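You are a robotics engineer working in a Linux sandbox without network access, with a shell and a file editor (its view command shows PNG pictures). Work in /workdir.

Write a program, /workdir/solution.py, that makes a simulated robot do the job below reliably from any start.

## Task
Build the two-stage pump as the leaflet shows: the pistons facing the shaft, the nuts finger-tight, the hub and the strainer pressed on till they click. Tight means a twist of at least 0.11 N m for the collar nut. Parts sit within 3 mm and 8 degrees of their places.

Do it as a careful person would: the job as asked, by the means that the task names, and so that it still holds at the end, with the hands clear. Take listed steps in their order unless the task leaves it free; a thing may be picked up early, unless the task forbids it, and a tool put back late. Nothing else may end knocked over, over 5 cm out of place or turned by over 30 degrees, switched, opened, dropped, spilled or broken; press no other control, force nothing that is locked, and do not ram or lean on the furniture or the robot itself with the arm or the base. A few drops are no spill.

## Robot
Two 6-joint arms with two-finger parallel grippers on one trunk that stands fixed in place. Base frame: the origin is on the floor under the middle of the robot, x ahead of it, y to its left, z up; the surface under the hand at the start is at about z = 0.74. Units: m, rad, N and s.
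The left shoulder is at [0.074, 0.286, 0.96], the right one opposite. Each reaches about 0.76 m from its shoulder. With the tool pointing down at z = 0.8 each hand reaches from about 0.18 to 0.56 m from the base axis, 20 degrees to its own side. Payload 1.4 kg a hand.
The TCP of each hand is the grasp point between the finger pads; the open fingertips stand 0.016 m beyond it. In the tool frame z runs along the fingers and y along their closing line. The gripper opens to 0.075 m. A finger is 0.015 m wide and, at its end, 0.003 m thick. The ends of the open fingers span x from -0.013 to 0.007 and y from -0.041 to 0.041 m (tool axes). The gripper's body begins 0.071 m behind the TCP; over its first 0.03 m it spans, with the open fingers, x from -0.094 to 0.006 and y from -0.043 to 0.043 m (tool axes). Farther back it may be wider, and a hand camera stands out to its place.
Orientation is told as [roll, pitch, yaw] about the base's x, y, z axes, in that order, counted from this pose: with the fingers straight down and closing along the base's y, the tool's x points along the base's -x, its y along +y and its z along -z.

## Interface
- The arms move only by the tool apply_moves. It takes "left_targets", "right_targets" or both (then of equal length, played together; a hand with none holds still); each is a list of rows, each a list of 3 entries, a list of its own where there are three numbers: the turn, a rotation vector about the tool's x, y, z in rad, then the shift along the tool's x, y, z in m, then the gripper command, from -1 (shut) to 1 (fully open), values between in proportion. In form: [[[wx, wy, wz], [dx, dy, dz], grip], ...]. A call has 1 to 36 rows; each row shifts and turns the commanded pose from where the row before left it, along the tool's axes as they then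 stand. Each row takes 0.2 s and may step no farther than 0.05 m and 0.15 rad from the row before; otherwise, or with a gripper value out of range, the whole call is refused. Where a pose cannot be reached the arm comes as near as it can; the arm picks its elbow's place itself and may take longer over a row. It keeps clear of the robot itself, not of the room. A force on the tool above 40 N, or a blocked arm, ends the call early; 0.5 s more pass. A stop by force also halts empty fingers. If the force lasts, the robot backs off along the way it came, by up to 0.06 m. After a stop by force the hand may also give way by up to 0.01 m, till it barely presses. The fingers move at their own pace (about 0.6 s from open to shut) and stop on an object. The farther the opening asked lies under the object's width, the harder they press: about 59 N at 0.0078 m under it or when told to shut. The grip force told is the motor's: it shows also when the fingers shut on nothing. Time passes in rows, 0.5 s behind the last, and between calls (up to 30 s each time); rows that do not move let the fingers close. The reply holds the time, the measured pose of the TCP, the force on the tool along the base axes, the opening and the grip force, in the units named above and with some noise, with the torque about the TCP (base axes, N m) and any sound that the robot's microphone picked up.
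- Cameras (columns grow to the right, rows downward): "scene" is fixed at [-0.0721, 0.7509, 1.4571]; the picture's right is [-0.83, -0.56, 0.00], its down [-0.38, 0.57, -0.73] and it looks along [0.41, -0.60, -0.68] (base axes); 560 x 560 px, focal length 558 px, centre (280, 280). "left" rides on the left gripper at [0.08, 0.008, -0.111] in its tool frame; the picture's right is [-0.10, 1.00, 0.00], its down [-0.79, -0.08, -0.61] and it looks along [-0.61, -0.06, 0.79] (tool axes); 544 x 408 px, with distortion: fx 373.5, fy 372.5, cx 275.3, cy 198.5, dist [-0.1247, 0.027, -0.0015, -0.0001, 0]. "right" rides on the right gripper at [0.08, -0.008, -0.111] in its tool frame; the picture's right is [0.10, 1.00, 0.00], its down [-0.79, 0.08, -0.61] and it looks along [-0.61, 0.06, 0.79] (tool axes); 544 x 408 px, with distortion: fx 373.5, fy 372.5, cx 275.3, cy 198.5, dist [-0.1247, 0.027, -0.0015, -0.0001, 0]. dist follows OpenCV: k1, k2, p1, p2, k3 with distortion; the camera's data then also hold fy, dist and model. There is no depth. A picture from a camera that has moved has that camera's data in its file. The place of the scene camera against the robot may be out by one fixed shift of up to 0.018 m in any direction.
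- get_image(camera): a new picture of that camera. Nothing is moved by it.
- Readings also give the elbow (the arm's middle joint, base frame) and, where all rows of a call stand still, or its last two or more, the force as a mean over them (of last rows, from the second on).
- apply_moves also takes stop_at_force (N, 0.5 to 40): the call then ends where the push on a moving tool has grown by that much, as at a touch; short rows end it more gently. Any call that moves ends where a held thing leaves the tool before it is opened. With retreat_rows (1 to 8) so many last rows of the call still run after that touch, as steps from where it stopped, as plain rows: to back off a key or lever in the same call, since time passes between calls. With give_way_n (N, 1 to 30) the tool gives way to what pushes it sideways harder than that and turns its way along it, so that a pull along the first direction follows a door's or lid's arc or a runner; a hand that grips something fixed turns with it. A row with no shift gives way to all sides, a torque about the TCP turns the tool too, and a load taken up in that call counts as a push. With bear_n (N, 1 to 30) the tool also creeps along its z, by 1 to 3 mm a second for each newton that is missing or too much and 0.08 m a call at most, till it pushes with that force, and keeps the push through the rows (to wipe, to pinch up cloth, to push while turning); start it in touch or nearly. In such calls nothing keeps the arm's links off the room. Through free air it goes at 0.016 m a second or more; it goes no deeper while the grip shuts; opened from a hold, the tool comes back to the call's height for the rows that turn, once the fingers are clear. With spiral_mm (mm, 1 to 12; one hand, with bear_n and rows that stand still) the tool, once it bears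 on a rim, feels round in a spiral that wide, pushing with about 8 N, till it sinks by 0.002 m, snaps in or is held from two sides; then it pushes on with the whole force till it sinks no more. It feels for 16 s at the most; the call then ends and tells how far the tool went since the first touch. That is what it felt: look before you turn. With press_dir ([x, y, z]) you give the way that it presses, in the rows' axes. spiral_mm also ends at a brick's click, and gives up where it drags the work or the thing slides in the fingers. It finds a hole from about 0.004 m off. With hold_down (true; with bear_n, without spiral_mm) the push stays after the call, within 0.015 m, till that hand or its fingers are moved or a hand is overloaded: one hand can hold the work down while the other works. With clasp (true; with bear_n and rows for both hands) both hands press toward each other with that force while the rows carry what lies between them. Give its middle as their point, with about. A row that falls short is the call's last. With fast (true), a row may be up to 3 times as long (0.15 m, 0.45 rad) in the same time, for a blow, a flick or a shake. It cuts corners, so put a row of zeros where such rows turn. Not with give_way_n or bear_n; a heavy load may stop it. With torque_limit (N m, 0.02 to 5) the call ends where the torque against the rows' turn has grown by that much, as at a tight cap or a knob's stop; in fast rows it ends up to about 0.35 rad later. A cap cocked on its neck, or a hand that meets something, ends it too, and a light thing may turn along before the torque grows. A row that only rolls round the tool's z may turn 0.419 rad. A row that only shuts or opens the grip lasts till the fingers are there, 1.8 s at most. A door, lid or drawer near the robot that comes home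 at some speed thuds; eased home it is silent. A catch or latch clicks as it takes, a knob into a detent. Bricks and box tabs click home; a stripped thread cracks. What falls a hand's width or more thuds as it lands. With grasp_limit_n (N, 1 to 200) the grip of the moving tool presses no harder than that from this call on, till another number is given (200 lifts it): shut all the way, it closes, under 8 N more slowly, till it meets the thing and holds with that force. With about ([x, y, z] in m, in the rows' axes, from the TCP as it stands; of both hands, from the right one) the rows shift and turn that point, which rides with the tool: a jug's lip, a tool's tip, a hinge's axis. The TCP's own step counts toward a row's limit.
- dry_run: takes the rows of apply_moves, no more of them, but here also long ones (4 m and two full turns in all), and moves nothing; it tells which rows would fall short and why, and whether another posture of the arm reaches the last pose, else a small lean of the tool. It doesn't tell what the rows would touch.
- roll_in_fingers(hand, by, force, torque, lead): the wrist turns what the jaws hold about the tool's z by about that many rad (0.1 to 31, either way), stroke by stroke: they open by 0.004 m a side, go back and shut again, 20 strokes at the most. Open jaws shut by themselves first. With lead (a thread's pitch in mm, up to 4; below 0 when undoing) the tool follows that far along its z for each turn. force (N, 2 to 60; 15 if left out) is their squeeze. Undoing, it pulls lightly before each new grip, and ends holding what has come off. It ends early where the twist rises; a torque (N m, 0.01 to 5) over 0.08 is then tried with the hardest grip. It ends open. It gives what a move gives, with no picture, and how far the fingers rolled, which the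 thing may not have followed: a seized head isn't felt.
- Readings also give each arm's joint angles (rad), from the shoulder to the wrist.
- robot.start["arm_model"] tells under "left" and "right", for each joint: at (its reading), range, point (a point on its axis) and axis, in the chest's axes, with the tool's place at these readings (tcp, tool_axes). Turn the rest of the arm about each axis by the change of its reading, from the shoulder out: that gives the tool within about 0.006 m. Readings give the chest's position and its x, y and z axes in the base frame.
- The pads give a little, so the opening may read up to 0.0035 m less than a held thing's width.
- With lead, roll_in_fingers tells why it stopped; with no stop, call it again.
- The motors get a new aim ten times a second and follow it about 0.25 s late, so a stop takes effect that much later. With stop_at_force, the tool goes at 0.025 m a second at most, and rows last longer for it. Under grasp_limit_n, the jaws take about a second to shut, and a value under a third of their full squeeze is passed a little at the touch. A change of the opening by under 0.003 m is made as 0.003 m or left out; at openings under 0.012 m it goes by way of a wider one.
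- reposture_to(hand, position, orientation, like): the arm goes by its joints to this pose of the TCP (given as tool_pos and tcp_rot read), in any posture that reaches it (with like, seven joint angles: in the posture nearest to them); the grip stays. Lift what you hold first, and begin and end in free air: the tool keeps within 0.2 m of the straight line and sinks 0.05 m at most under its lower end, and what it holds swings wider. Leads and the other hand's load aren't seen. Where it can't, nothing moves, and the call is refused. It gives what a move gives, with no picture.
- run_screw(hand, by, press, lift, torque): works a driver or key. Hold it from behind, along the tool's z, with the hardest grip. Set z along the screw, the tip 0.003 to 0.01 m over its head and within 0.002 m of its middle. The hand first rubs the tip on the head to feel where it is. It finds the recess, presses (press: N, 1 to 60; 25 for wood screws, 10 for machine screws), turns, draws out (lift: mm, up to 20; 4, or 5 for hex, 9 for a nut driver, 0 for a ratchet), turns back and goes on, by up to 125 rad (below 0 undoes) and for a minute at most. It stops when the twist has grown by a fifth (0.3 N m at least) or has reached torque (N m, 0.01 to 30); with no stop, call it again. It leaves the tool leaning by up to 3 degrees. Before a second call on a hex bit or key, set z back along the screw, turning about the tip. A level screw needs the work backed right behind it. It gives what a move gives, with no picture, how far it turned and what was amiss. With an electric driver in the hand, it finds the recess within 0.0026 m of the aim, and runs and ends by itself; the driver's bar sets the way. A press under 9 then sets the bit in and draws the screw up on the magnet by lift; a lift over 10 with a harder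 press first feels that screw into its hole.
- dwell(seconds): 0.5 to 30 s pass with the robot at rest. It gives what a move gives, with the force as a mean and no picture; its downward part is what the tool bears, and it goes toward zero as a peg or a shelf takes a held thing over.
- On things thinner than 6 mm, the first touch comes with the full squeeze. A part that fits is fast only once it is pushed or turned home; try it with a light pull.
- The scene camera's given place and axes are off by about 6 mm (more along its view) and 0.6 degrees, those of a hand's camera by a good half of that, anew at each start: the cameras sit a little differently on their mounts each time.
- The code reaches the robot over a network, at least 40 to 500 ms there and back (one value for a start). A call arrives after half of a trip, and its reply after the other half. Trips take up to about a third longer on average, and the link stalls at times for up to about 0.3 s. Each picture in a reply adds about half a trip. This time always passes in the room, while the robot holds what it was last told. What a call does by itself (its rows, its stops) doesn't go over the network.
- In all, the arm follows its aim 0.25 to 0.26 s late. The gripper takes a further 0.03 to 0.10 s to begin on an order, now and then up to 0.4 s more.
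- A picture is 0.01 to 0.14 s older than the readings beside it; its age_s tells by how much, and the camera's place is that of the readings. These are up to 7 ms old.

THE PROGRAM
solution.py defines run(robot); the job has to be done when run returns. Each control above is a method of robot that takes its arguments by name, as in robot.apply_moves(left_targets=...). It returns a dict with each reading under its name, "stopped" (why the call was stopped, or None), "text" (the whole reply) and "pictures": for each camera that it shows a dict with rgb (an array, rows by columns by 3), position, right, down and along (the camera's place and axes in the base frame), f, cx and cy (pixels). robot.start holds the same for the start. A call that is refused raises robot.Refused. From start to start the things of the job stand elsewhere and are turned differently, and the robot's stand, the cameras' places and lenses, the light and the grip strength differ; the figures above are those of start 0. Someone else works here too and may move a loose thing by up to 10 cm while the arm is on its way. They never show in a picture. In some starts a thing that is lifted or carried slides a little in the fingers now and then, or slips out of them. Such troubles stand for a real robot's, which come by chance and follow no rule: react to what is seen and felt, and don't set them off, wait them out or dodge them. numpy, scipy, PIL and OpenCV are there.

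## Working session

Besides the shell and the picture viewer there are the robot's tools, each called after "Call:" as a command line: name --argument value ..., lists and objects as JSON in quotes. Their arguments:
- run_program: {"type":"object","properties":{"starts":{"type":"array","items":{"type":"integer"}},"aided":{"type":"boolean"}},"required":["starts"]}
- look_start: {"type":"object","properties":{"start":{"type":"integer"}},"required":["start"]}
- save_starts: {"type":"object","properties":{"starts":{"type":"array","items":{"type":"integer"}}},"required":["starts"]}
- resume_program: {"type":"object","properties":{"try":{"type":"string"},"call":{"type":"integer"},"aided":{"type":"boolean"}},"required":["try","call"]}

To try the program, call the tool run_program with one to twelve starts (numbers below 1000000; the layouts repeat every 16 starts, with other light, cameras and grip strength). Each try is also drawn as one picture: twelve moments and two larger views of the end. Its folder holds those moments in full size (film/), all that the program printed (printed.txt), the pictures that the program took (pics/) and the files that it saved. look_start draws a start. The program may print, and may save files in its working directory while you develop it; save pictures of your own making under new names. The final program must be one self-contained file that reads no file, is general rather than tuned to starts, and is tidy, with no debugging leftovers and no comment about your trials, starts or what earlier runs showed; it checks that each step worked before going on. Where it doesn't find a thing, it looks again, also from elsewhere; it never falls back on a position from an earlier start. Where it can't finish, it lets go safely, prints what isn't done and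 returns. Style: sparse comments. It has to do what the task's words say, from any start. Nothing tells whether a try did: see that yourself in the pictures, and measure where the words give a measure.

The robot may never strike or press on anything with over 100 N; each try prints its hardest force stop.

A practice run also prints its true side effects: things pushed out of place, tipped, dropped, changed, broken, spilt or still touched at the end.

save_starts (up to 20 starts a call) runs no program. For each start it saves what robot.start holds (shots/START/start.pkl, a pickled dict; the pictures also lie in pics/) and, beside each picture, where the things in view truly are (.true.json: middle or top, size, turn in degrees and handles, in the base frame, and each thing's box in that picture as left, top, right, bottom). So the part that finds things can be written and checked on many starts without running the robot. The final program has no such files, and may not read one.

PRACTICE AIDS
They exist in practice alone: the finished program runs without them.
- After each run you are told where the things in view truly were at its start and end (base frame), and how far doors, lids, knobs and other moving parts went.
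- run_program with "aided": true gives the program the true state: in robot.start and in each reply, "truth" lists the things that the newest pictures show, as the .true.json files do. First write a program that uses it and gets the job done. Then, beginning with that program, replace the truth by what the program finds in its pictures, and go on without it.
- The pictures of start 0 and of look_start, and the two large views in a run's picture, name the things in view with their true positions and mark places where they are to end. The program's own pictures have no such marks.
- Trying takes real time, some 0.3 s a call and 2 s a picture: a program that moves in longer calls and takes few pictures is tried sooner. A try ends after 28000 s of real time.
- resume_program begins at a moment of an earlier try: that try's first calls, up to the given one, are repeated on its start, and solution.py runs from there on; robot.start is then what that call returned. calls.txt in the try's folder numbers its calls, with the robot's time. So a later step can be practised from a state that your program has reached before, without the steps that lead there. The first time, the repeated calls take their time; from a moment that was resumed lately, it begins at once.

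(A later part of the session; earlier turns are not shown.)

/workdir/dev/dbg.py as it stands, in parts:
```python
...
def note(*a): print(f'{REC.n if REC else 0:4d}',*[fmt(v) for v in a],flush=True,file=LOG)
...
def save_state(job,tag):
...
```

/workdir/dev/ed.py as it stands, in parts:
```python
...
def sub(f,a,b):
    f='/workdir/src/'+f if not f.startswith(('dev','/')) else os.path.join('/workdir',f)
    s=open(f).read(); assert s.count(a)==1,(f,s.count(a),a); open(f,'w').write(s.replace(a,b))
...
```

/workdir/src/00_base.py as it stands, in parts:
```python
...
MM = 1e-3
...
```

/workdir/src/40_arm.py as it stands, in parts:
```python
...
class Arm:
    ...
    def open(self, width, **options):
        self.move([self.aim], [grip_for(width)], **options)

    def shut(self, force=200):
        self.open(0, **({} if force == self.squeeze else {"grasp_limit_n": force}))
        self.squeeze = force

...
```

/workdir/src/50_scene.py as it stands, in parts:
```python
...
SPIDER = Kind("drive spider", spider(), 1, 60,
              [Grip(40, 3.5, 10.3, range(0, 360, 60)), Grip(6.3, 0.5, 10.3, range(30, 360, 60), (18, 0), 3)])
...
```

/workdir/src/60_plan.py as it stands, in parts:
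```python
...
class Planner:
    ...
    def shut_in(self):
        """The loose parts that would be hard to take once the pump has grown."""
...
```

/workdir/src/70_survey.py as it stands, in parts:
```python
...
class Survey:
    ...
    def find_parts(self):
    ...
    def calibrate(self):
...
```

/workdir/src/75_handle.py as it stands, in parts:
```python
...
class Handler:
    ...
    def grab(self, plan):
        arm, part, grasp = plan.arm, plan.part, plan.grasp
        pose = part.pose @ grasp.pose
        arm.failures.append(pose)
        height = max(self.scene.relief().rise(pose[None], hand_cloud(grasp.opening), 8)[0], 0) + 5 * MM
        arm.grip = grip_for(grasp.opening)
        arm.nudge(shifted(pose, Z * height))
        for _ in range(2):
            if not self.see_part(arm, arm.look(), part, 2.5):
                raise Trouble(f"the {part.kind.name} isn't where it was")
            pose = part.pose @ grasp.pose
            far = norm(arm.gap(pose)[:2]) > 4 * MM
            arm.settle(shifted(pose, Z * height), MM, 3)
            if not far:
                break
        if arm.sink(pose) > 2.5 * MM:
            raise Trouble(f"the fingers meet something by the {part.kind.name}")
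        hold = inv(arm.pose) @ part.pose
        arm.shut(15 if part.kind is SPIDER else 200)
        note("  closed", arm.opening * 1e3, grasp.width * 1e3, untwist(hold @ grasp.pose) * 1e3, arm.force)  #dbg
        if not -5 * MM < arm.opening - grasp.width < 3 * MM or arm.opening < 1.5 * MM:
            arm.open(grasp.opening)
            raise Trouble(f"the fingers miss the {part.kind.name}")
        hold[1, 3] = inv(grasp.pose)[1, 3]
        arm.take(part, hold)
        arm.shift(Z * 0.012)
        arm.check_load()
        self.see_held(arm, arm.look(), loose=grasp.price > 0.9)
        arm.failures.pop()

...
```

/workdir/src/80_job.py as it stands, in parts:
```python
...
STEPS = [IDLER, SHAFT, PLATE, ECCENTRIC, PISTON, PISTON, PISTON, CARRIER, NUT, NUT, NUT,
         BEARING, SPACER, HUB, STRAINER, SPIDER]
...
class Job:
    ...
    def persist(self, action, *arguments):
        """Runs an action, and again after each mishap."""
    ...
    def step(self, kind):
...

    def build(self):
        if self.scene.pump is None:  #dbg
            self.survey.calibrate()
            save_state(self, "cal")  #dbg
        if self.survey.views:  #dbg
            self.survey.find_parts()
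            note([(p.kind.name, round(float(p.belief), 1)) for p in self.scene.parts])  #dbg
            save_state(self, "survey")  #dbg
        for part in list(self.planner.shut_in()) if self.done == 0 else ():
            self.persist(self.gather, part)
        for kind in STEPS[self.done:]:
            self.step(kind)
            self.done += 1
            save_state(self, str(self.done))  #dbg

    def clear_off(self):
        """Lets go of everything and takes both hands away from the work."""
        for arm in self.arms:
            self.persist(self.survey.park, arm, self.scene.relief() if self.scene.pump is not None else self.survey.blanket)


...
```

```bash
cd /workdir && cat src/70_survey.py src/77_nuts.py; cat dev/dbg.py
```

```text
# ---------------------------------------------------------------- looking around

def heading_of(arm, point):
    away = np.asarray(point)[:2] - arm.chain.shoulder[:2]
    return math.atan2(away[1], away[0])


def gaze(arm, point, height, rotation):
    """The tool pose at that height from which the camera sees the point beside the fingertips."""
    ray, eye = rotation @ [-0.42, 0, 0.91], rotation @ arm.mount[:3, 3]
    return frame(point - ray * (point[2] - height - eye[2]) / ray[2] - eye, rotation)


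def leaning(heading, yaw, outward, sideways=0.0):
    return rot(Z * heading) @ rot([sideways, -outward, 0]) @ rot(Z * yaw) @ DOWN


def scan_for_pump(view):
    """Likely poses of the pump housing, the best first."""
    offsets = np.mgrid[-0.16:0.16:0.004, -0.2:0.2:0.004].reshape(2, -1).T
    found, layers = [], view.layers()
    for yaw in np.arange(-20, 21, 5) * DEG:
        pose = flat(0.45, 0.04, TABLE, yaw)
        _, points, _, normals, _ = (column[::4] for column in view.edges(HOUSING, pose))
        pixels = view.pixels(points + np.pad(offsets, ((0, 0), (0, 1)))[:, None])
        cell = np.clip(np.round(pixels), 0, np.array(view.rgb.shape[1::-1]) - 1).astype(int)
        score = (layers[layer_of(normals), cell[..., 1], cell[..., 0]] * view.shows(pixels)).mean(1)
        for _ in range(3):
            k = score.argmax()
            found.append((score[k], shifted(pose, np.r_[offsets[k], 0])))
            score[norm(offsets - offsets[k]) < 0.015] = -1
    return [pose for _, pose in sorted(found, key=lambda pair: -pair[0])[:10]]


class Survey:
    """Finds the pump, measures both arms against it, and finds the parts."""

    def __init__(self, arms, scene):
        self.arms, self.scene, self.views, self.round = arms, scene, [], 0
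        self.blanket = Relief([slab(0.1, 0.7, -0.7, 0.7, 0.86), slab(0.66, 0.9, -0.7, 0.7, 0.95),
                               slab(0.71, 0.9, -0.7, 0.7, 1.05)], scene.ground)

    def park(self, arm, relief):
        heading = math.copysign(55 * DEG, arm.chain.shoulder[1])
        pose = frame(np.r_[arm.chain.shoulder[:2] + polar(0.27, heading), 0.96], leaning(heading, 0, 0.1))
        if norm(arm.pose[:3, 3] - pose[:3, 3]) > 0.03:
            arm.travel(pose, relief)

    def make_way(self, arm, relief):
        for other in self.arms:
            if other is not arm:
                self.park(other, relief)

    def measure_camera(self, arm):
        views = [arm.look()]
        for width in (0.04, 0.015):
            arm.open(width)
            views.append(arm.look())
        quality = arm.find_mount(views)
        note("mount", arm.side, quality, untwist(inv(arm.told_mount) @ arm.mount) * 1e3)  #dbg
        arm.open(0)
        arm.sight = arm.look()

    def first_sight(self, arm, view):
        """Fits the pump while the arm's errors are still unknown."""
        fits = []
        for pose in scan_for_pump(view):
            about = pose @ frame(Z * 0.03)
            fit = best_fit([(view, HOUSING, pose, ())], about, sizes(20, 4), (12, 8, 5, 3, 2), scatter(sizes(4, 3), 4), 0.55)
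            fits.append((fit.quality, fit.move @ pose))
            if fit.quality > 0.55:
                break
        quality, pose = max(fits, key=lambda pair: pair[0])
        note("first sight", arm.side, quality, untwist(pose))  #dbg
        if quality < 0.47:
            return False
        if self.scene.pump is None:
            self.scene.pump = flat(*pose[:2, 3], TABLE, yaw_of(pose))
        fit = Fit([(view, HOUSING, pose, ())], frame(view.tool[:3, 3]), sizes(10, 3), (3, 2))
        arm.chain.learn(view.joints, view.reading, self.scene.pump @ inv(fit.move @ pose) @ view.tool, fit.info)
        return True

    def measure_arm(self, arm):
        rounds = [(0, 0.96, 0.15, 0), (-45, 0.89, 0.45, 0.1), (-90, 0.95, 0.1, -0.12), (-50, 0.9, -0.1, 0.12),
                  (-5, 0.89, 0.4, -0.12), (40, 0.97, 0.35, 0.15), (90, 0.9, 0.2, -0.05), (35, 0.9, 0.0, -0.12)]
        for yaw, height, outward, sideways in rounds:
            centre = np.r_[(0.45, 0.04) if self.scene.pump is None else self.scene.pump[:2, 3], 0.78]
            poses = np.array([gaze(arm, centre, height, leaning(heading_of(arm, centre), yaw * DEG, outward + more, sideways))
                              for more in np.arange(0, 0.5, 0.05)])
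            able = np.flatnonzero(arm.chain.solve(poses)[1] > 0.05)
            if len(able) == 0:
                continue
            try:
                arm.travel(poses[able[0]], self.blanket)
            except Trouble:
                continue
            view = arm.look()
            self.views.append(view)
            if not arm.chain.sightings:
                self.first_sight(arm, view)
                continue
            fit = best_fit([(view, HOUSING, self.scene.pump, ())], frame(view.tool[:3, 3]), sizes(10, 2),
                           (12, 8, 5, 3, 2), scatter(sizes(3, 1), 8), 0.55)
            note("pump", arm.side, fit.quality, fit.state * 1e3)  #dbg
            if fit.quality > 0.45:
                arm.adjust(view, fit)
        if len(arm.chain.sightings) < 4:
            raise Failure("the pump housing can't be found")

    def centre_on_robot(self):
        """Moves the pump in the model to where it leaves the shoulders at their given places."""
        given = np.array([arm.chain.shoulder for arm in self.arms])
        found = np.array([carry(arm.chain.base, arm.chain.shoulder) for arm in self.arms])
        turn = wrap(math.atan2(*np.diff(given, axis=0)[0, 1::-1]) - math.atan2(*np.diff(found, axis=0)[0, 1::-1]))
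        move = flat(*given.mean(0)[:2], 0, turn) @ flat(*-found.mean(0)[:2])
        self.scene.pump = move @ self.scene.pump
        for arm in self.arms:
            arm.chain.rebase(move)
            arm.offset = np.eye(4)

    def worth(self, view, spots):
        """How well a view shows each of the spots."""
        rays = view.pose[:3, 3] - spots
        seen = view.shows(view.pixels(spots + 0.02 * np.array([X, Y, -X, -Y, 2 * Z])[:, None])).all(0)
        seen &= view.clear(spots, [(HOUSING, self.scene.pump)])
        return seen * np.minimum(1, (0.31 / norm(rays)) ** 2 * unit(rays)[:, 2] / 0.8) * (norm(rays) < 0.4)

    def viewpoints(self, spots, need):
        """Arms and tool poses that show each of the spots as well as it needs."""
        options, worth = [], []
        for arm in self.arms:
            poses = np.array([frame(np.r_[arm.chain.shoulder[:2] + polar(radius, heading), 0.91],
                                    leaning(heading, yaw * DEG, outward))
                              for heading in (np.arange(-90, 91, 15) + 6 * self.round % 15) * DEG
                              for radius in (0.2, 0.27, 0.34, 0.41, 0.48)
                              for yaw in np.arange(-80, 81, 40) + 17 * self.round % 40 - 17 for outward in (-0.25, 0, 0.25)])
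            view = copy.copy(arm.sight)
            for pose in poses[(self.blanket.rise(poses, hand_cloud(0), MARGIN) < -0.01) & (strain(arm, poses) < 0.9)]:
                view.pose = pose @ arm.mount
                options.append((arm, pose))
                worth.append(self.worth(view, spots))
        worth, chosen = np.array(worth), []
        while (gain := np.minimum(worth, need).sum(1)).max() > 0.012 * len(spots):
            chosen.append(options[gain.argmax()])
            need = np.maximum(need - worth[gain.argmax()], 0)
            worth[gain.argmax()] = 0
        note("views", len(chosen), need.mean(), (need > 0.3).mean())  #dbg
        return sorted(chosen, key=lambda option: -heading_of(option[0], option[1][:, 3]) * option[0].chain.shoulder[1])

    def locate(self, arm, view, shift=3, turn=1):
        """Corrects the tool's pose by the pump, if the view shows enough of it."""
        scene = self.scene
        marks = [(HOUSING, scene.pump)] + [part.solid for kind in (PLATE, CARRIER) for part in scene.fitted(kind)]
        if not view.shows(view.pixels(carry(scene.pump, HOUSING.points[::20]))).mean() > 0.15:
            return False
        others = self.nearby(arm, view)
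        sights = [(view, shape, pose, [other for other in others if other[1] is not pose]) for shape, pose in marks]
        sigma = sizes(shift, turn)
        fit = best_fit(sights, frame(view.tool[:3, 3]), sigma, (9, 4, 2), scatter(sigma * 0.6, 4), 0.5)
        note("  pump", fit.quality, fit.count, fit.state * 1e3, fit.spread * 1e3)  #dbg
        found = fit.quality > 0.42 and fit.weakest > 0.25 and fit.count > 60
        if found:
            arm.adjust(view, fit)
        show(view, "pump", sights)  #dbg
        return found

    def nearby(self, arm, view, without=()):
        """The solids that may hide something in this arm's view."""
        held = [(arm.load.kind.shape, view.tool @ arm.hold)] if arm.load and arm.load not in without else []
        return held + [solid for solid in self.scene.solids([arm.load, *without])
                       if norm(solid[1][:2, 3] - view.tool[:2, 3]) < 0.16 + solid[0].radius]

    def tour(self, spots, need, done):
        """Looks over the spots till `done()` says that it is enough."""
        chosen = self.viewpoints(spots, need)
        self.round += 1
        for arm in sorted(self.arms, key=lambda arm: -sum(owner is arm for owner, _ in chosen)):
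            for pose in (pose for owner, pose in chosen if owner is arm and not done()):
                try:
                    self.make_way(arm, self.blanket)
                    arm.travel(pose, self.blanket)
                except Trouble as trouble:
                    note(trouble)  #dbg
                    continue
                view = arm.look()
                self.locate(arm, view)
                take_stock(view, self.scene)
                show(view, "stock", [(view, *part.solid, ()) for part in self.scene.loose()])  #dbg
        return done()

    def spots(self, centre=(0.44, 0.03), span=(0.24, 0.53)):
        grid = np.mgrid[-span[0]:span[0]:0.025, -span[1]:span[1]:0.025].reshape(2, -1).T + centre
        grid = grid[[self.scene.in_reach(spot) for spot in grid]]
        return np.c_[grid, self.scene.floor.heights[self.scene.floor.cells(grid)] + 0.012]

    def find_parts(self):
        scene, spots = self.scene, self.spots()
        need = np.full(len(spots), 0.75)
        while self.views:
            view = self.views.pop()
            view.arm.place(view)
            if len(self.views) % 2 and self.locate(view.arm, view):
                take_stock(view, scene)
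                need = np.maximum(need - self.worth(view, spots) * 0.7, 0)
        for _ in range(3):
            if self.tour(spots, need, lambda: not scene.missing()):
                break
            note("missing", [kind.name for kind in scene.missing()])  #dbg
            need = np.full(len(spots), 0.9)
        corners = carry(scene.pump, HOUSING.hull)[:, :2]
        scene.patch = ConvexHull(np.vstack([corners] + [part.middle[:2] for part in scene.parts])).equations

    def search(self, kind, place):
        """Looks for a part that has gone: first around its last place, then everywhere."""
        def done():
            return kind not in self.scene.missing()

        for spots in (self.spots(place[:2], (0.13, 0.13)), self.spots(), self.spots()):
            if done() or self.tour(spots, np.full(len(spots), 1.3), done):
                return
        if not self.scene.loose(kind):
            raise Failure(f"no {kind.name} can be found")

    def calibrate(self):
        for arm in self.arms:
            self.park(arm, self.blanket)
            self.measure_camera(arm)
        for arm in self.arms:
            self.make_way(arm, self.blanket)
            self.measure_arm(arm)
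        for _ in range(3):
            self.centre_on_robot()
        self.scene.sort_out()
        note("pump at", untwist(self.scene.pump), [arm.chain.errors * 1e3 for arm in self.arms])  #dbg
# ---------------------------------------------------------------- running a nut down its stud

THREAD, TIGHT, NOTCH = 1.25 * MM, 0.22, 15 * DEG
STROKES = [NUT.grips[0].grasps([30 * DEG], pitch * DEG)[0] for pitch in (0, 7, 14, 20, 26, 32, 40, -12)]


class Spanner:
    """Turns a nut with the fingers, in strokes about the stud. Angles count clockwise from a stroke's beginning."""

    def __init__(self, handler, nut, level):
        self.handler, self.nut, self.level = handler, nut, level
        others, options = handler.scene.relief([nut]), []
        places = np.array([nut.pose @ flat(yaw=-k * NOTCH) for k in range(24)])
        for arm in handler.arms:
            cost = pose_costs(arm, NUT, places, STROKES, others)
            for notches, price in ((12, 0.0), (8, 0.3), (4, 1.2)):
                worst = np.max([np.roll(cost, -k, 0) for k in range(notches + 1)], 0) + price
                options.append((worst.min(), arm, notches, *np.unravel_index(worst.argmin(), worst.shape)))
        cost, self.arm, notches, first, grasp = min(options, key=lambda option: option[0])
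        if cost == np.inf:
            raise Failure("no hand has room to turn the nut")
        self.sweep, self.grasp, self.yaw = notches * NOTCH, STROKES[grasp], yaw_of(places[first])
        self.angle, self.bias = -first % 4 * NOTCH, np.zeros(3)
        note("spanner", self.arm.side, cost, notches * 15, "pitch", self.grasp.pose[2, 0] / -DEG)  #dbg

    @property
    def height(self):
        return self.nut.pose[2, 3] - self.level

    def tool(self, angle, sunk=0.0):
        x, y, z = self.nut.pose[:3, 3]
        return flat(x, y, max(z - sunk, self.level), self.yaw - angle) @ self.grasp.pose

    def see(self):
        view = self.arm.look()
        self.handler.survey.locate(self.arm, view)
        if not self.handler.see_fitted(self.arm, view, self.nut):
            raise Trouble("the nut isn't seen on its stud")

    def reach(self):
        arm, relief = self.arm, self.handler.scene.relief()
        self.handler.survey.make_way(arm, relief)
        arm.travel(shifted(self.tool(self.angle), Z * 0.017), relief, self.grasp.opening)
        self.see()
        arm.settle(shifted(self.tool(self.angle), Z * 0.014), MM, 3)
        if arm.sink(self.tool(self.angle), MM) > 3 * MM:
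            raise Trouble("the fingers meet something by the nut")
        self.bias = (arm.aim[:3, 3] - arm.pose[:3, 3]) / 2

    def arc(self, start, end, step, sunk=0.0):
        count = int(abs(end - start) / step) + 1
        return [shifted(self.tool(angle, sunk), self.bias) for angle in np.linspace(start, end, count + 1)[1:]]

    def spin(self, turn):
        """Quick strokes, each with a light push, while the nut is still well above its seat."""
        aims, grips = [self.arm.aim], []
        for stroke in range(max(int(turn / self.sweep), 1)):
            sunk = THREAD * (stroke + 1) * self.sweep / math.tau
            fore, back = self.arc(self.angle, self.sweep, 0.425, sunk + 0.5 * MM), self.arc(self.sweep, 0, 0.425, sunk)
            aims += aims[-1:] + fore + 2 * fore[-1:] + back
            grips += [-1] * (len(fore) + 2) + [grip_for(self.grasp.opening)] * (len(back) + 1)
            self.angle = 0.0
        if not self.arm.move(aims[1:], grips, fast=True):
            raise Trouble("the nut doesn't run freely")
        self.bias += self.arm.gap(self.tool(0, sunk))[:3] / 2

    def pull(self):
        """A slow stroke; tells how far it went before the twist stopped it."""
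        arm, start = self.arm, self.angle
        fore = [arm.aim] + self.arc(start, self.sweep, 0.14)
        arm.move(fore, [-1] * len(fore), torque_limit=TIGHT)
        self.angle = self.sweep / 2 + yaw_of(self.tool(self.sweep / 2) @ inv(arm.pose))
        note("  pull", start / DEG, self.angle / DEG, arm.opening * 1e3, np.array(arm.reply[arm.side + "_wrist_torque"]), arm.force, arm.reply["stopped"], sounds(arm))  #dbg
        return self.angle - start if "torque" in (arm.reply["stopped"] or "") else np.inf

    def regrip(self):
        start, self.angle = self.angle, wrap(self.angle, 60 * DEG)
        back = [self.arm.aim] + self.arc(start, self.angle, 0.425)
        self.arm.move(back, [grip_for(self.grasp.opening)] * len(back), fast=True)
        self.bias += self.arm.gap(self.tool(self.angle))[:3] / 2

    def finish(self):
        """Slow strokes till the twist stops two in a row, the second one at once."""
        before = np.inf
        for _ in range(int(3 * math.tau / self.sweep) + 4):
            went = self.pull()
            if before < np.inf and went < 12 * DEG:
                return True
            before = went
            if self.angle > self.sweep - 20 * DEG:
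                self.regrip()
        return False

    def tighten(self):
        self.reach()
        for _ in range(8):
            if self.height < 2.4 * MM:
                break
            self.spin(min((self.height - 1.6 * MM) / THREAD, 2) * math.tau)
            self.see()
            note("  spun", self.height * 1e3, self.bias * 1e3, self.arm.reply["time_s"])  #dbg
        tight = self.finish()
        self.arm.open(self.grasp.opening)
        self.see()
        self.arm.shift(Z * 0.017)
        note("  tight", tight, self.height * 1e3)  #dbg
        if not tight or self.height > 3 * MM:
            raise Trouble("the nut isn't tight on the carrier")
import os, pickle, time, io, sys
np.set_printoptions(precision=2,suppress=True,linewidth=220)
class Rec:
    def __init__(s,robot,n=0): s.robot=robot; s.start=robot.start; s.n=n; s.Refused=robot.Refused; s.last=robot.start; s.seen=None; s.cpu=time.process_time(); globals().update(CALLS=open('mycalls.txt','w'),LOG=open('log.txt','w'))
    def __getattr__(s,name):
        f=getattr(s.robot,name)
        def call(**kw):
            t0=time.time(); c0=time.process_time(); r=f(**kw); s.n+=1
            rows=kw.get('left_targets') or kw.get('right_targets') or []; side='left' if 'left_targets' in kw else 'right'
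            extra=[l[:200] for l in r.get('text','').split('\n') if not l.startswith(('time','left_','right_','chest','left joints','right joints','stops so far'))] if name!='get_image' else ''
            CALLS.write(f"{s.n} {name} {side if rows else ''} rows {len(rows)} {({k:v for k,v in kw.items() if 'targets' not in k})} cpu {c0-s.cpu:.2f} wall {time.time()-t0:.2f} sim {r.get('time_s',0)-s.last['time_s'] if 'time_s' in r else 0:.1f} | {r.get(side+'_tool_pos')} {r.get(side+'_wrist_force')} {r.get(side+'_wrist_torque')} op {r.get(side+'_opening')} | {r.get('stopped') or ''} {extra or ''}\n"); CALLS.flush(); s.cpu=time.process_time()
            if 'time_s' in r: s.last=r
            if 'truth' in r and r['truth']: s.seen=r['truth']
            return r
        return call
REC=LOG=None; T0=time.time(); SHOWN=[0]
def fmt(a):
    if isinstance(a,(float,np.floating)): return '%.3g'%a
    if isinstance(a,np.ndarray): return '['+' '.join(('%.1f' if np.abs(a).max()>1.5 else '%.3f')%v for v in a.ravel())+']'
    if isinstance(a,list): return ' '.join(fmt(v) for v in a)
    return str(a)
def note(*a): print(f'{REC.n if REC else 0:4d}',*[fmt(v) for v in a],flush=True,file=LOG)
def sounds(arm):
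    return [l[:160] for l in arm.reply['text'].split('\n') if not l.startswith(('time','left_','right_','chest','left joints','right joints','stopped in','stops so'))]
def show(view,tag,sights):
    if REC is None: return
    os.makedirs('v',exist_ok=True); SHOWN[0]+=1
    px=[view.edges(*s[1:])[2] for s in sights]
    pickle.dump(dict(rgb=view.rgb,px=px,tag=tag,n=REC.n,pose=view.pose,tool=view.tool,side=view.arm.side,opening=view.opening,mount=view.arm.mount,
       truth=getattr(REC,'seen',None),solids=[(name_of(s[1]),s[2]) for s in sights],others=[(name_of(o[0]),o[1]) for o in sights[0][3]],
       cam=dict(focal=view.focal,centre=view.centre,dist=view.dist),pump=JOB.scene.pump),open(f'v/{REC.n:04d}_{SHOWN[0]:04d}_{tag}.pkl','wb'))
def named():
    d={'HOUSING':HOUSING}
    for k in KINDS: d['K:'+k.name]=k; d['S:'+k.name]=k.shape
    for n,v in globals().items():
        if isinstance(v,Shape): d[n]=v
    return d
def name_of(o): return next((n for n,v in named().items() if v is o),'?')
def save_state(job,tag):
    ids={id(v):n for n,v in named().items()}; ids[id(REC)]='REC'
    for n,v in globals().items():
        if isinstance(v,type) and v.__module__==Job.__module__: ids[id(v)]='C:'+n
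    class P(pickle.Pickler):
        def persistent_id(s,o): return ids.get(id(o))
        def reducer_override(s,o):
            if id(type(o)) in ids: return (object.__new__,(type(o),),{k:({} if k=='_grown' else None if k in('_slopes','_tints') else v) for k,v in o.__dict__.items()})
            return NotImplemented
    P(open(f'state_{tag}.pkl','wb')).dump((REC.n,job)); note('STATE',tag,'real %.0f s'%(time.time()-T0),'sim',REC.last['time_s'])
def load_state(path):
    d=named(); d['REC']=REC
    class U(pickle.Unpickler):
        def persistent_load(s,n): return globals()[n[2:]] if n.startswith('C:') else d[n]
    REC.n,job=U(open(path,'rb')).load(); return job
def truth_parts(T):
    out=[]
    for t in T:
        k=[k for k in KINDS if k.name==t['name']][0]; yaw=(t['yaw']+(90 if k in(PLATE,CARRIER) else 0))*DEG
        R=rot(Z*yaw) if t['tilt']<45 else rot(Z*(yaw+math.pi/2))@rot(Y*t['tilt']*DEG)
        out.append(Part(k,frame(np.array(t['centre'])-R@k.shape.middle,R)))
        if t['tilt']<45: out[-1].pose[2,3]=t['foot_top_z'][0]
    return out

def dbg_lead(arm):
    if REC: CALLS.write('      lead %s\n'%fmt(gaps(arm.command[None],arm.reading[None])[0]*1e3))

def dbg_start(job):
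    global REC,JOB
    REC=Rec(job.arms[0].robot)
    if RESUME:
        job=load_state(RESUME); job.done=getattr(job,'done',len(job.scene.fitted()))
        for a in job.arms: a.__dict__.setdefault('heard',''); a.__dict__.setdefault('failures',[])
        job.scene.ground=Scene().ground
    for a in job.arms: a.robot=REC
    JOB=job; return job
```

```bash
cd /workdir/dev && cat ed.py && python - <<'P'
from ed import *
import re
f='/workdir/src/80_job.py'
s=open(f).read()
a=s.index("    def build(self):"); b=s.index("    def clear_off(self):")
s=s[:a]+'''    def build(self):
        self.survey.calibrate()
        self.survey.find_parts()
        for part in list(self.planner.shut_in()):
            self.persist(self.gather, part)
        for kind in STEPS:
            self.step(kind)
            self.done += 1

'''+s[b:]
open(f,'w').write(s)
open('dbg.py','a').write('''
def dbg_build(self):
    if self.scene.pump is None:
        self.survey.calibrate(); save_state(self,"cal")
    if self.survey.views:
        self.survey.find_parts()
        note([(p.kind.name, round(float(p.belief), 1)) for p in self.scene.parts]); save_state(self,"survey")
    for part in list(self.planner.shut_in()) if self.done==0 else ():
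        note("GATHER",part.kind.name); self.persist(self.gather,part)
    for kind in STEPS[self.done:]:
        self.step(kind); self.done+=1; save_state(self,str(self.done))
Job.build=dbg_build
''')
P
cd .. && ./mk dbg -r 15:7
```

```text
import os
def sub(f,a,b):
    f='/workdir/src/'+f if not f.startswith(('dev','/')) else os.path.join('/workdir',f)
    s=open(f).read(); assert s.count(a)==1,(f,s.count(a),a); open(f,'w').write(s.replace(a,b))
def span(f,a,b,new):
    f='/workdir/src/'+f if not f.startswith(('dev','/')) else os.path.join('/workdir',f)
    s=open(f).read(); assert s.count(a)==1,(f,s.count(a),a); i=s.index(a); j=s.index(b,i) if b else len(s); open(f,'w').write(s[:i]+new+s[j:])
015_start14 [' 397 STATE 7 real 1033 s sim 767\n']
2456 lines
```

Call:
resume_program --try "015_start14" --call 397

```text
start 14: the program ran to its end; ended at 1394 s after 335 calls; force stops 0; side effects: none; picture: runs/021_start14/film.png
truly, at the start (base frame, m): drive shaft middle [0.227, 0.158, 0.79], turned 148.0 degrees; idler gear middle [0.548, 0.054, 0.761], turned 108.0 degrees; port plate middle [0.286, 0.496, 0.749], turned 122.0 degrees; eccentric bearing middle [0.397, -0.045, 0.747], turned 6.0 degrees; piston element middle [0.461, -0.041, 0.753], turned -49.0 degrees; piston element middle [0.32, -0.213, 0.753], turned -37.0 degrees; piston element middle [0.549, -0.282, 0.753], turned -162.0 degrees; bearing carrier middle [0.502, 0.439, 0.749], turned -40.0 degrees; shaft bearing middle [0.545, 0.093, 0.745], turned 174.0 degrees; bronze spacer middle [0.284, -0.121, 0.745], turned -106.0 degrees; drive spider middle [0.538, -0.023, 0.745], turned -85.0 degrees; collar nut middle [0.352, -0.262, 0.748], turned -139.0 degrees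; collar nut middle [0.359, -0.11, 0.748], turned -127.0 degrees; collar nut middle [0.55, -0.142, 0.748], turned 19.0 degrees; coupling hub middle [0.55, 0.253, 0.752], turned -149.0 degrees; suction strainer middle [0.218, 0.028, 0.766], turned -68.0 degrees
truly, at the end (base frame, m): port plate middle [0.401, 0.1, 0.793], turned -90.0 degrees; piston element middle [0.4, 0.142, 0.805], turned 90.0 degrees; piston element middle [0.436, 0.079, 0.805], turned -31.0 degrees; piston element middle [0.364, 0.079, 0.805], turned -151.0 degrees; bearing carrier middle [0.401, 0.112, 0.828], turned -90.0 degrees; shaft bearing middle [0.401, 0.1, 0.832], turned -165.0 degrees; drive spider middle [0.401, 0.099, 0.868], turned -119.0 degrees; collar nut middle [0.359, 0.076, 0.834], turned 146.0 degrees; collar nut middle [0.441, 0.076, 0.834], turned 55.0 degrees; collar nut middle [0.4, 0.147, 0.834], turned -49.0 degrees; coupling hub middle [0.4, 0.1, 0.861], turned -179.0 degrees; suction strainer middle [0.312, 0.1, 0.799], turned -177.0 degrees; gear board middle [0.39, 0.29, 0.75], turned -90.0 degrees
The pump is built.
```

View /workdir/runs/021_start14/film.png

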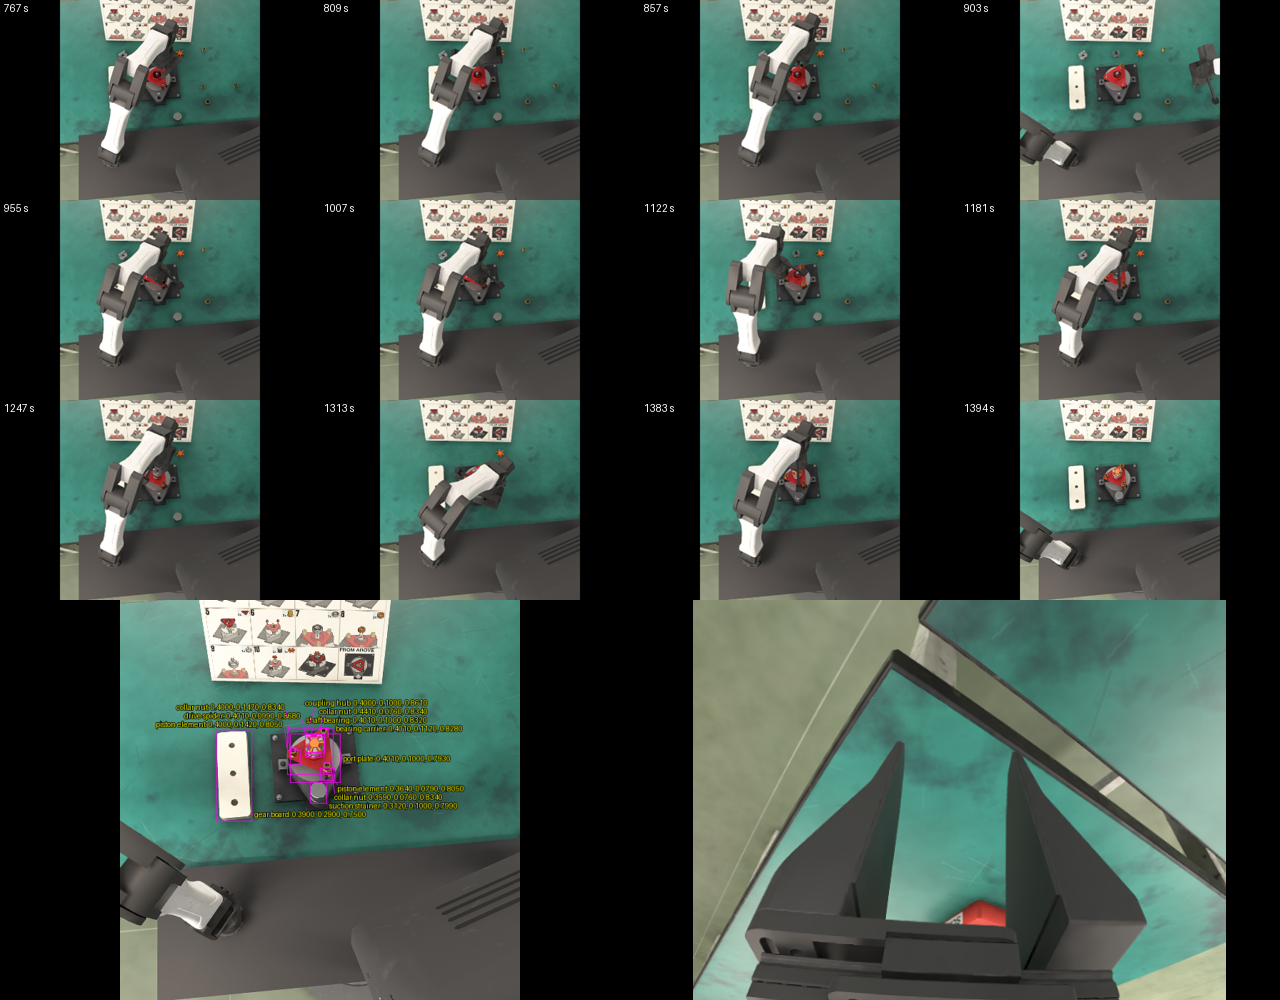

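```bash
cd /workdir && sed -n '/STATE 14/,$p' runs/021_start14/log.txt | cut -c1-220; grep -n "TROUBLE\|STATE" runs/021_start14/log.txt
```

```text
 669 STATE 14 real 515 s sim 1.27e+03
 669 suction strainer left 0.211 True tool [-0.000 0.000] [0.220 0.027 0.766] 35
 671   seen suction strainer [1.0 6.8 0.0 -0.0 -0.0 0.0]
 673   part 0.537 0.473 286 [0.3 0.5 -1.6 0.0 -0.0 -0.0]
 677   closed 34.5 35 [-0.0 -0.6 0.3 -0.6 0.8 2.4] [-0.5 1.5 1.8]
 679   held 0.351 208 [0.1 0.0 0.8 -0.8 -6.4 0.0] wide 0.357 [0.1 0.1 0.9 -0.4 -10.2 0.0]
 681   pump 0.541 338 [1.4 0.7 0.8 5.2 4.3 2.0] [0.2 0.3 0.4 3.6 4.1 4.3]
 681   held 0.673 208 [-0.2 0.0 0.1 0.4 1.6 -0.0] wide 0.674 [-0.3 0.0 0.2 0.6 1.7 -0.0]
 681   align [0.8 1.1 1.0 2.2 0.5 -8.6]
 688   pump 0.565 354 [-0.2 -0.1 0.2 1.5 2.4 1.2] [0.1 0.3 0.3 3.4 3.9 4.1]
 688   held 0.663 208 [0.015 -0.009 0.014 0.145 -0.952 -0.000] wide 0.663 [0.017 -0.011 0.018 0.214 -1.306 -0.000]
 688   align [-0.8 -0.5 0.2 1.2 0.6 3.8]
 693   press -0.308 [0.3 0.6 0.5 3.1 -2.1 -1.3] [-0.2 1.1 2.0] 
 694   home -1.9 [-4.7 -1.5 26.8] heard: snap
 699   pump 0.584 361 [0.3 -1.0 0.6 2.4 7.4 -3.1] [0.2 0.3 0.4 2.4 3.3 3.0]
 699   fitted suction strainer 0.598 244 [-0.2 -0.0 -0.1 -2.9 -7.2 0.0] [-88.2 -0.0 32.5 -1.9 -7.5 261.8]
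 699 STATE 15 real 557 s sim 1.31e+03
 700 drive spider right 2.84 True tool [25.1 0.0] [0.541 -0.005 0.746] 40
 703   seen drive spider [4.0 3.0 -0.0 0.0 -0.0 -4.7]
 705   part 0.54 0.494 351 [-0.191 0.239 1.132 0.000 -0.000 1.054]
 709   closed 35 40 [-0.3 -0.2 -0.5 0.3 -3.3 3.6] [3.6 1.3 -0.4]
 711   held 0.264 280 [1.1 -0.4 1.3 0.3 -3.0 -37.1] wide 0.315 [2.4 0.1 1.0 -1.5 -54.9 2.3]
 713   pump 0.628 480 [0.8 1.5 0.6 -5.3 3.9 -4.6] [0.3 0.2 0.3 2.0 2.9 3.1]
 713   held 0.381 287 [0.226 0.129 -0.097 -0.118 -0.246 -1.238] wide 0.401 [2.5 0.1 -1.6 -1.0 -3.1 1.1]
 713   fitted coupling hub 0.582 184 [0.1 -0.1 0.2 -3.3 0.4 -2.1] [-0.1 -0.8 108.0 1.3 -12.4 1079.5]
 713   align [1.4 2.5 2.5 -4.5 -3.8 -9.2]
 715   pump 0.635 442 [-0.3 0.8 -0.1 -2.5 3.3 1.8] [0.3 0.2 0.3 2.1 3.1 3.4]
 715   held 0.381 287 [0.1 -0.0 -0.1 -0.3 -1.4 1.6] wide 0.403 [1.9 -0.0 -1.3 -0.9 -1.5 2.4]
 715   fitted coupling hub 0.577 210 [0.0 -0.1 0.1 -5.0 -2.3 3.8] [-0.0 -0.8 108.1 -2.0 -17.1 1083.3]
 715   align [-0.5 0.2 -0.3 -5.6 -2.3 -2.2]
 717   pump 0.621 469 [-0.1 0.2 0.2 -1.8 1.8 -0.7] [0.3 0.2 0.3 2.0 3.1 3.3]
 717   held 0.371 288 [0.187 0.003 -0.133 -0.131 -0.150 0.138] wide 0.395 [3.0 0.0 -2.0 -0.7 1.4 2.3]
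 717   fitted coupling hub 0.569 185 [0.0 -0.1 0.1 -4.5 -2.2 -1.7] [0.0 -0.8 108.3 -4.9 -21.5 1081.5]
 717   align [-0.4 0.2 0.5 3.0 -3.2 3.8]
 718   press 10 [-0.1 1.0 -9.4 2.9 -2.4 1.9] [1.9 1.9 5.5] 
 719   press 9.68 [-0.3 0.8 -9.3 2.8 -0.3 2.0] [-1.0 -2.1 4.1] 
 720   spiral 4.08 [-2.8 -3.3 8.9] the right tool went since the first touch: [0.002, 0.0013, -0.0052]
 721   home 4.16 [-2.3 -3.9 8.4] 
 727   pump 0.585 569 [1.4 0.9 -0.1 -1.2 5.8 -1.8] [0.3 0.2 0.3 1.9 2.4 2.5]
 729   pushed -0.295 [-1.2 -0.3 14.9] 
 731 STATE 16 real 658 s sim 1.39e+03
32: 451 STATE 9 real 115 s sim 885
65: 509 STATE 10 real 234 s sim 1.02e+03
98: 566 STATE 11 real 341 s sim 1.14e+03
116: 595 STATE 12 real 411 s sim 1.18e+03
142: 635 STATE 13 real 469 s sim 1.23e+03
164: 669 STATE 14 real 515 s sim 1.27e+03
180: 699 STATE 15 real 557 s sim 1.31e+03
204: 731 STATE 16 real 658 s sim 1.39e+03
```

```bash
cd /workdir && cat dev/vv.py | head -40; python dev/vv.py 21 705:part 711:held 713:held 717:held 727:pump -n 3 -c; sed -n '/^70[5-9]\|^71[0-9]\|^72/p' runs/021_start14/mycalls.txt | cut -c1-230
```

```text
import sys; sys.path.insert(0,'/workdir/dev')
from dl import *
# usage: vv.py RUN[_start] name-substrings... [-r radius] [-n cols] [-s scale] [-c] (clean too)
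a=sys.argv[1:]; opt={'-r':0,'-n':3,'-s':0}
clean='-c' in a; a=[x for x in a if x!='-c']
for k in opt:
    if k in a: i=a.index(k); opt[k]=float(a[i+1]); del a[i:i+2]
d=sorted(glob.glob('/workdir/runs/%s*'%(a[0] if '_' in a[0] else '%03d_'%int(a[0]))))[0]
fs=[f for p in a[1:] for f in sorted(glob.glob(d+'/v/*')) if (('%04d_'%int(p.split(':')[0]) in f.split('/')[-1][:5] and p.partition(':')[2] in f) if p[0].isdigit() else p in f.split('/')[-1])]
ims=[]
for f in fs:
    v=pickle.load(open(f,'rb')); px=np.vstack(v['px']+[np.zeros((0,2))])
    if opt['-r']:
        r=opt['-r']; s=opt['-s'] or 210/r; c=(px.min(0)+px.max(0))/2 if len(px) else np.array([272,150]); im=crop(v['rgb'],c,r,s); q=(c+r-px)*s
    else:
        s=opt['-s'] or 1; im=cv2.resize(v['rgb'][:300],None,fx=s,fy=s,interpolation=cv2.INTER_CUBIC)[::-1,::-1].copy(); q=np.array(im.shape[1::-1])-1-((px+.5)*s-.5)
    if clean: ims.append(im.copy())
    for u in np.round(q).astype(int):
        if 0<=u[0]<im.shape[1] and 0<=u[1]<im.shape[0]: im[u[1]:u[1]+1+(s>2.5),u[0]:u[0]+1+(s>2.5)]=(255,255,0)
    cv2.putText(im,f.split('/')[-1][:-4],(3,12),0,.4,(255,80,255),1); ims.append(im)
mont(ims,int(opt['-n']),'/workdir/tmp/v.png'); print(len(ims))
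10
705 get_image  rows 0 {'camera': 'right'} cpu 0.00 wall 0.87 sim 0.0 | None None None op None |  
706 apply_moves right rows 1 {} cpu 0.04 wall 0.56 sim 1.4 | [0.5378, -0.0296, 0.7664] [-1.5, -0.4, -0.6] [-0.01, -0.05, 0.01] op 0.0488 |  
707 apply_moves right rows 2 {'stop_at_force': 7} cpu 0.00 wall 0.84 sim 1.2 | [0.5383, -0.0297, 0.7573] [-0.8, -0.1, 2.0] [-0.06, 0.0, -0.02] op 0.0488 |  
708 apply_moves right rows 1 {'stop_at_force': 7} cpu 0.00 wall 0.61 sim 1.0 | [0.5371, -0.0294, 0.7546] [1.3, 1.3, 0.4] [-0.04, 0.04, -0.01] op 0.0488 |  
709 apply_moves right rows 1 {'grasp_limit_n': 15} cpu 0.00 wall 1.45 sim 1.8 | [0.5368, -0.0292, 0.7535] [3.6, 1.3, -0.4] [0.0, -0.03, -0.02] op 0.035 |  
710 apply_moves right rows 1 {} cpu 0.00 wall 1.09 sim 1.0 | [0.5375, -0.0301, 0.7627] [-1.0, -1.2, -1.3] [-0.01, -0.02, -0.03] op 0.0348 |  
711 get_image  rows 0 {'camera': 'right'} cpu 0.00 wall 1.00 sim 0.0 | None None None op None |  
712 apply_moves right rows 20 {} cpu 0.50 wall 6.18 sim 5.8 | [0.3989, 0.0859, 0.8958] [1.2, 2.5, 0.9] [0.0, 0.03, -0.01] op 0.0348 |  
713 get_image  rows 0 {'camera': 'right'} cpu 0.00 wall 1.21 sim 0.0 | None None None op None |  
714 apply_moves right rows 1 {} cpu 0.69 wall 1.60 sim 2.1 | [0.4004, 0.0887, 0.8986] [-1.6, -2.6, -0.1] [0.02, 0.01, -0.01] op 0.0348 |  
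715 get_image  rows 0 {'camera': 'right'} cpu 0.00 wall 0.92 sim 0.0 | None None None op None |  
716 apply_moves right rows 1 {'stop_at_force': 7} cpu 0.69 wall 1.79 sim 2.0 | [0.3998, 0.089, 0.8942] [-2.0, -2.9, -0.6] [0.06, 0.0, 0.02] op 0.0348 |  
717 get_image  rows 0 {'camera': 'right'} cpu 0.00 wall 1.16 sim 0.0 | None None None op None |  
718 apply_moves right rows 8 {'bear_n': 6, 'press_dir': [0.39921, -0.00325, 0.91686]} cpu 0.73 wall 3.80 sim 3.5 | [0.3994, 0.0881, 0.8891] [1.9, 1.9, 5.5] [-0.02, 0.1, 0.02] op 0.0348 |  
719 apply_moves right rows 7 {'bear_n': 6, 'press_dir': [0.39924, -0.00324, 0.91684]} cpu 0.01 wall 2.91 sim 2.2 | [0.3996, 0.0883, 0.8889] [-1.0, -2.1, 4.1] [-0.04, 0.05, 0.04] op 0.0348 |  
720 apply_moves right rows 4 {'bear_n': 8, 'press_dir': [0.3993, -0.00318, 0.91681], 'spiral_mm': 2} cpu 0.01 wall 37.51 sim 17.2 | [0.4014, 0.0891, 0.8821] [-2.8, -3.3, 8.9] [0.03, -0.14, 0.04] op 0.0348 |  ['the right tool went 
721 apply_moves right rows 4 {'bear_n': 10, 'press_dir': [0.39902, -0.00151, 0.91694]} cpu 0.00 wall 1.99 sim 1.6 | [0.4019, 0.0888, 0.8822] [-2.3, -3.9, 8.4] [0.03, -0.1, 0.0] op 0.0348 |  
722 apply_moves right rows 1 {} cpu 0.00 wall 1.58 sim 1.1 | [0.4008, 0.0887, 0.8826] [1.6, 2.4, 8.6] [-0.02, -0.03, -0.04] op 0.0348 |  
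723 apply_moves right rows 1 {} cpu 0.00 wall 3.27 sim 1.5 | [0.3975, 0.0859, 0.8781] [1.6, 1.6, 0.4] [-0.02, 0.01, -0.02] op 0.0428 |  
724 apply_moves right rows 2 {} cpu 0.01 wall 2.76 sim 1.1 | [0.3953, 0.0845, 0.8978] [-2.2, -2.4, -1.3] [-0.02, -0.03, -0.01] op 0.0428 |  
725 apply_moves right rows 27 {} cpu 0.16 wall 3.03 sim 6.3 | [0.1853, -0.5108, 0.9471] [0.1, -1.2, -0.2] [0.0, 0.04, 0.0] op 0.0428 |  
726 apply_moves left rows 22 {} cpu 0.01 wall 2.85 sim 5.2 | [0.3947, 0.0939, 0.9067] [-1.8, 1.0, -0.6] [-0.03, 0.01, -0.04] op 0.0085 |  
727 get_image  rows 0 {'camera': 'left'} cpu 0.00 wall 1.23 sim 0.0 | None None None op None |  
728 apply_moves left rows 1 {} cpu 0.16 wall 0.78 sim 1.5 | [0.3973, 0.0957, 0.9022] [-3.0, 0.8, -0.3] [-0.02, -0.01, 0.03] op 0.0085 |  
729 apply_moves left rows 8 {'bear_n': 14, 'press_dir': [0.26138, -0.00657, 0.96521]} cpu 0.01 wall 3.49 sim 2.4 | [0.3976, 0.0946, 0.8894] [-1.2, -0.3, 14.9] [0.07, 0.1, 0.03] op 0.0085 |  
```

View /workdir/tmp/v.png

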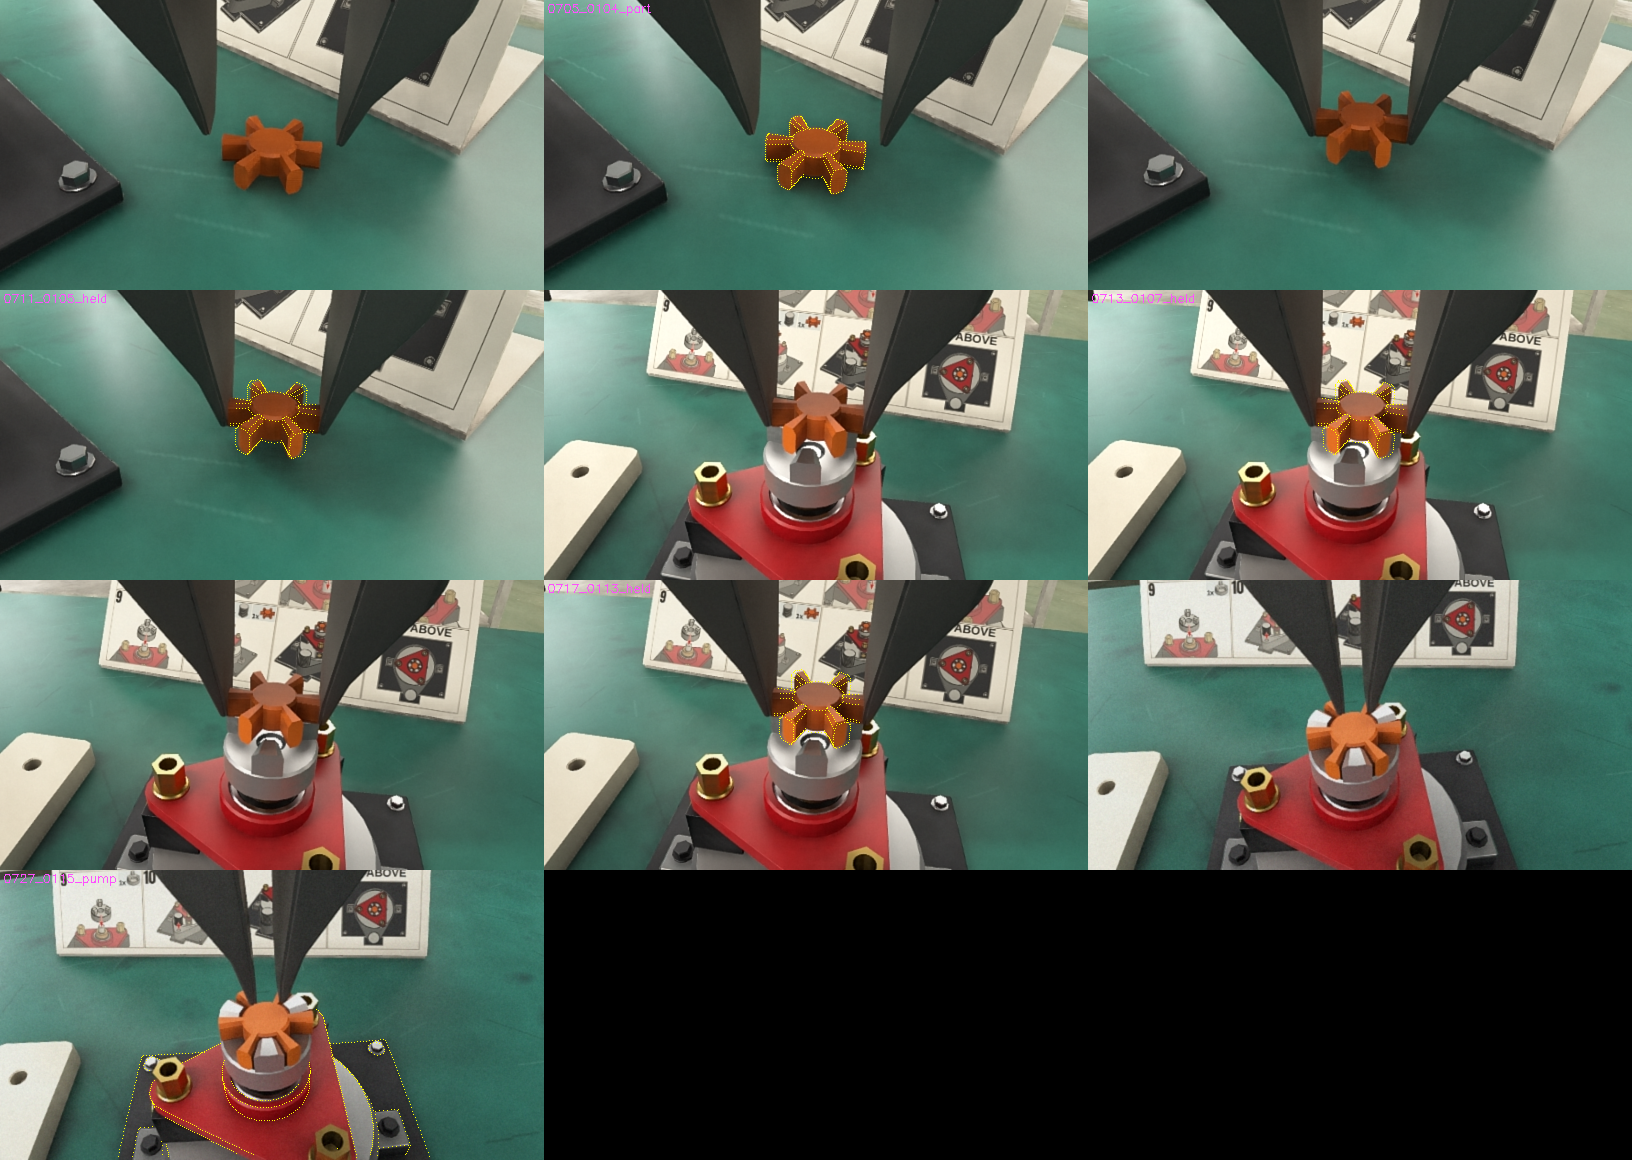

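```bash
cd /workdir/dev && python - <<'P'
from ed import *
sub('75_handle.py',"arm.shut(15 if part.kind is SPIDER else 200)","arm.shut(6 if part.kind is SPIDER else 200)")
sub('75_handle.py',"if not -5 * MM < arm.opening - grasp.width < 3 * MM or","if not -6 * MM < arm.opening - grasp.width < 3 * MM or")
P
cd .. && ./mk dbg
```

```text
2456 lines
```

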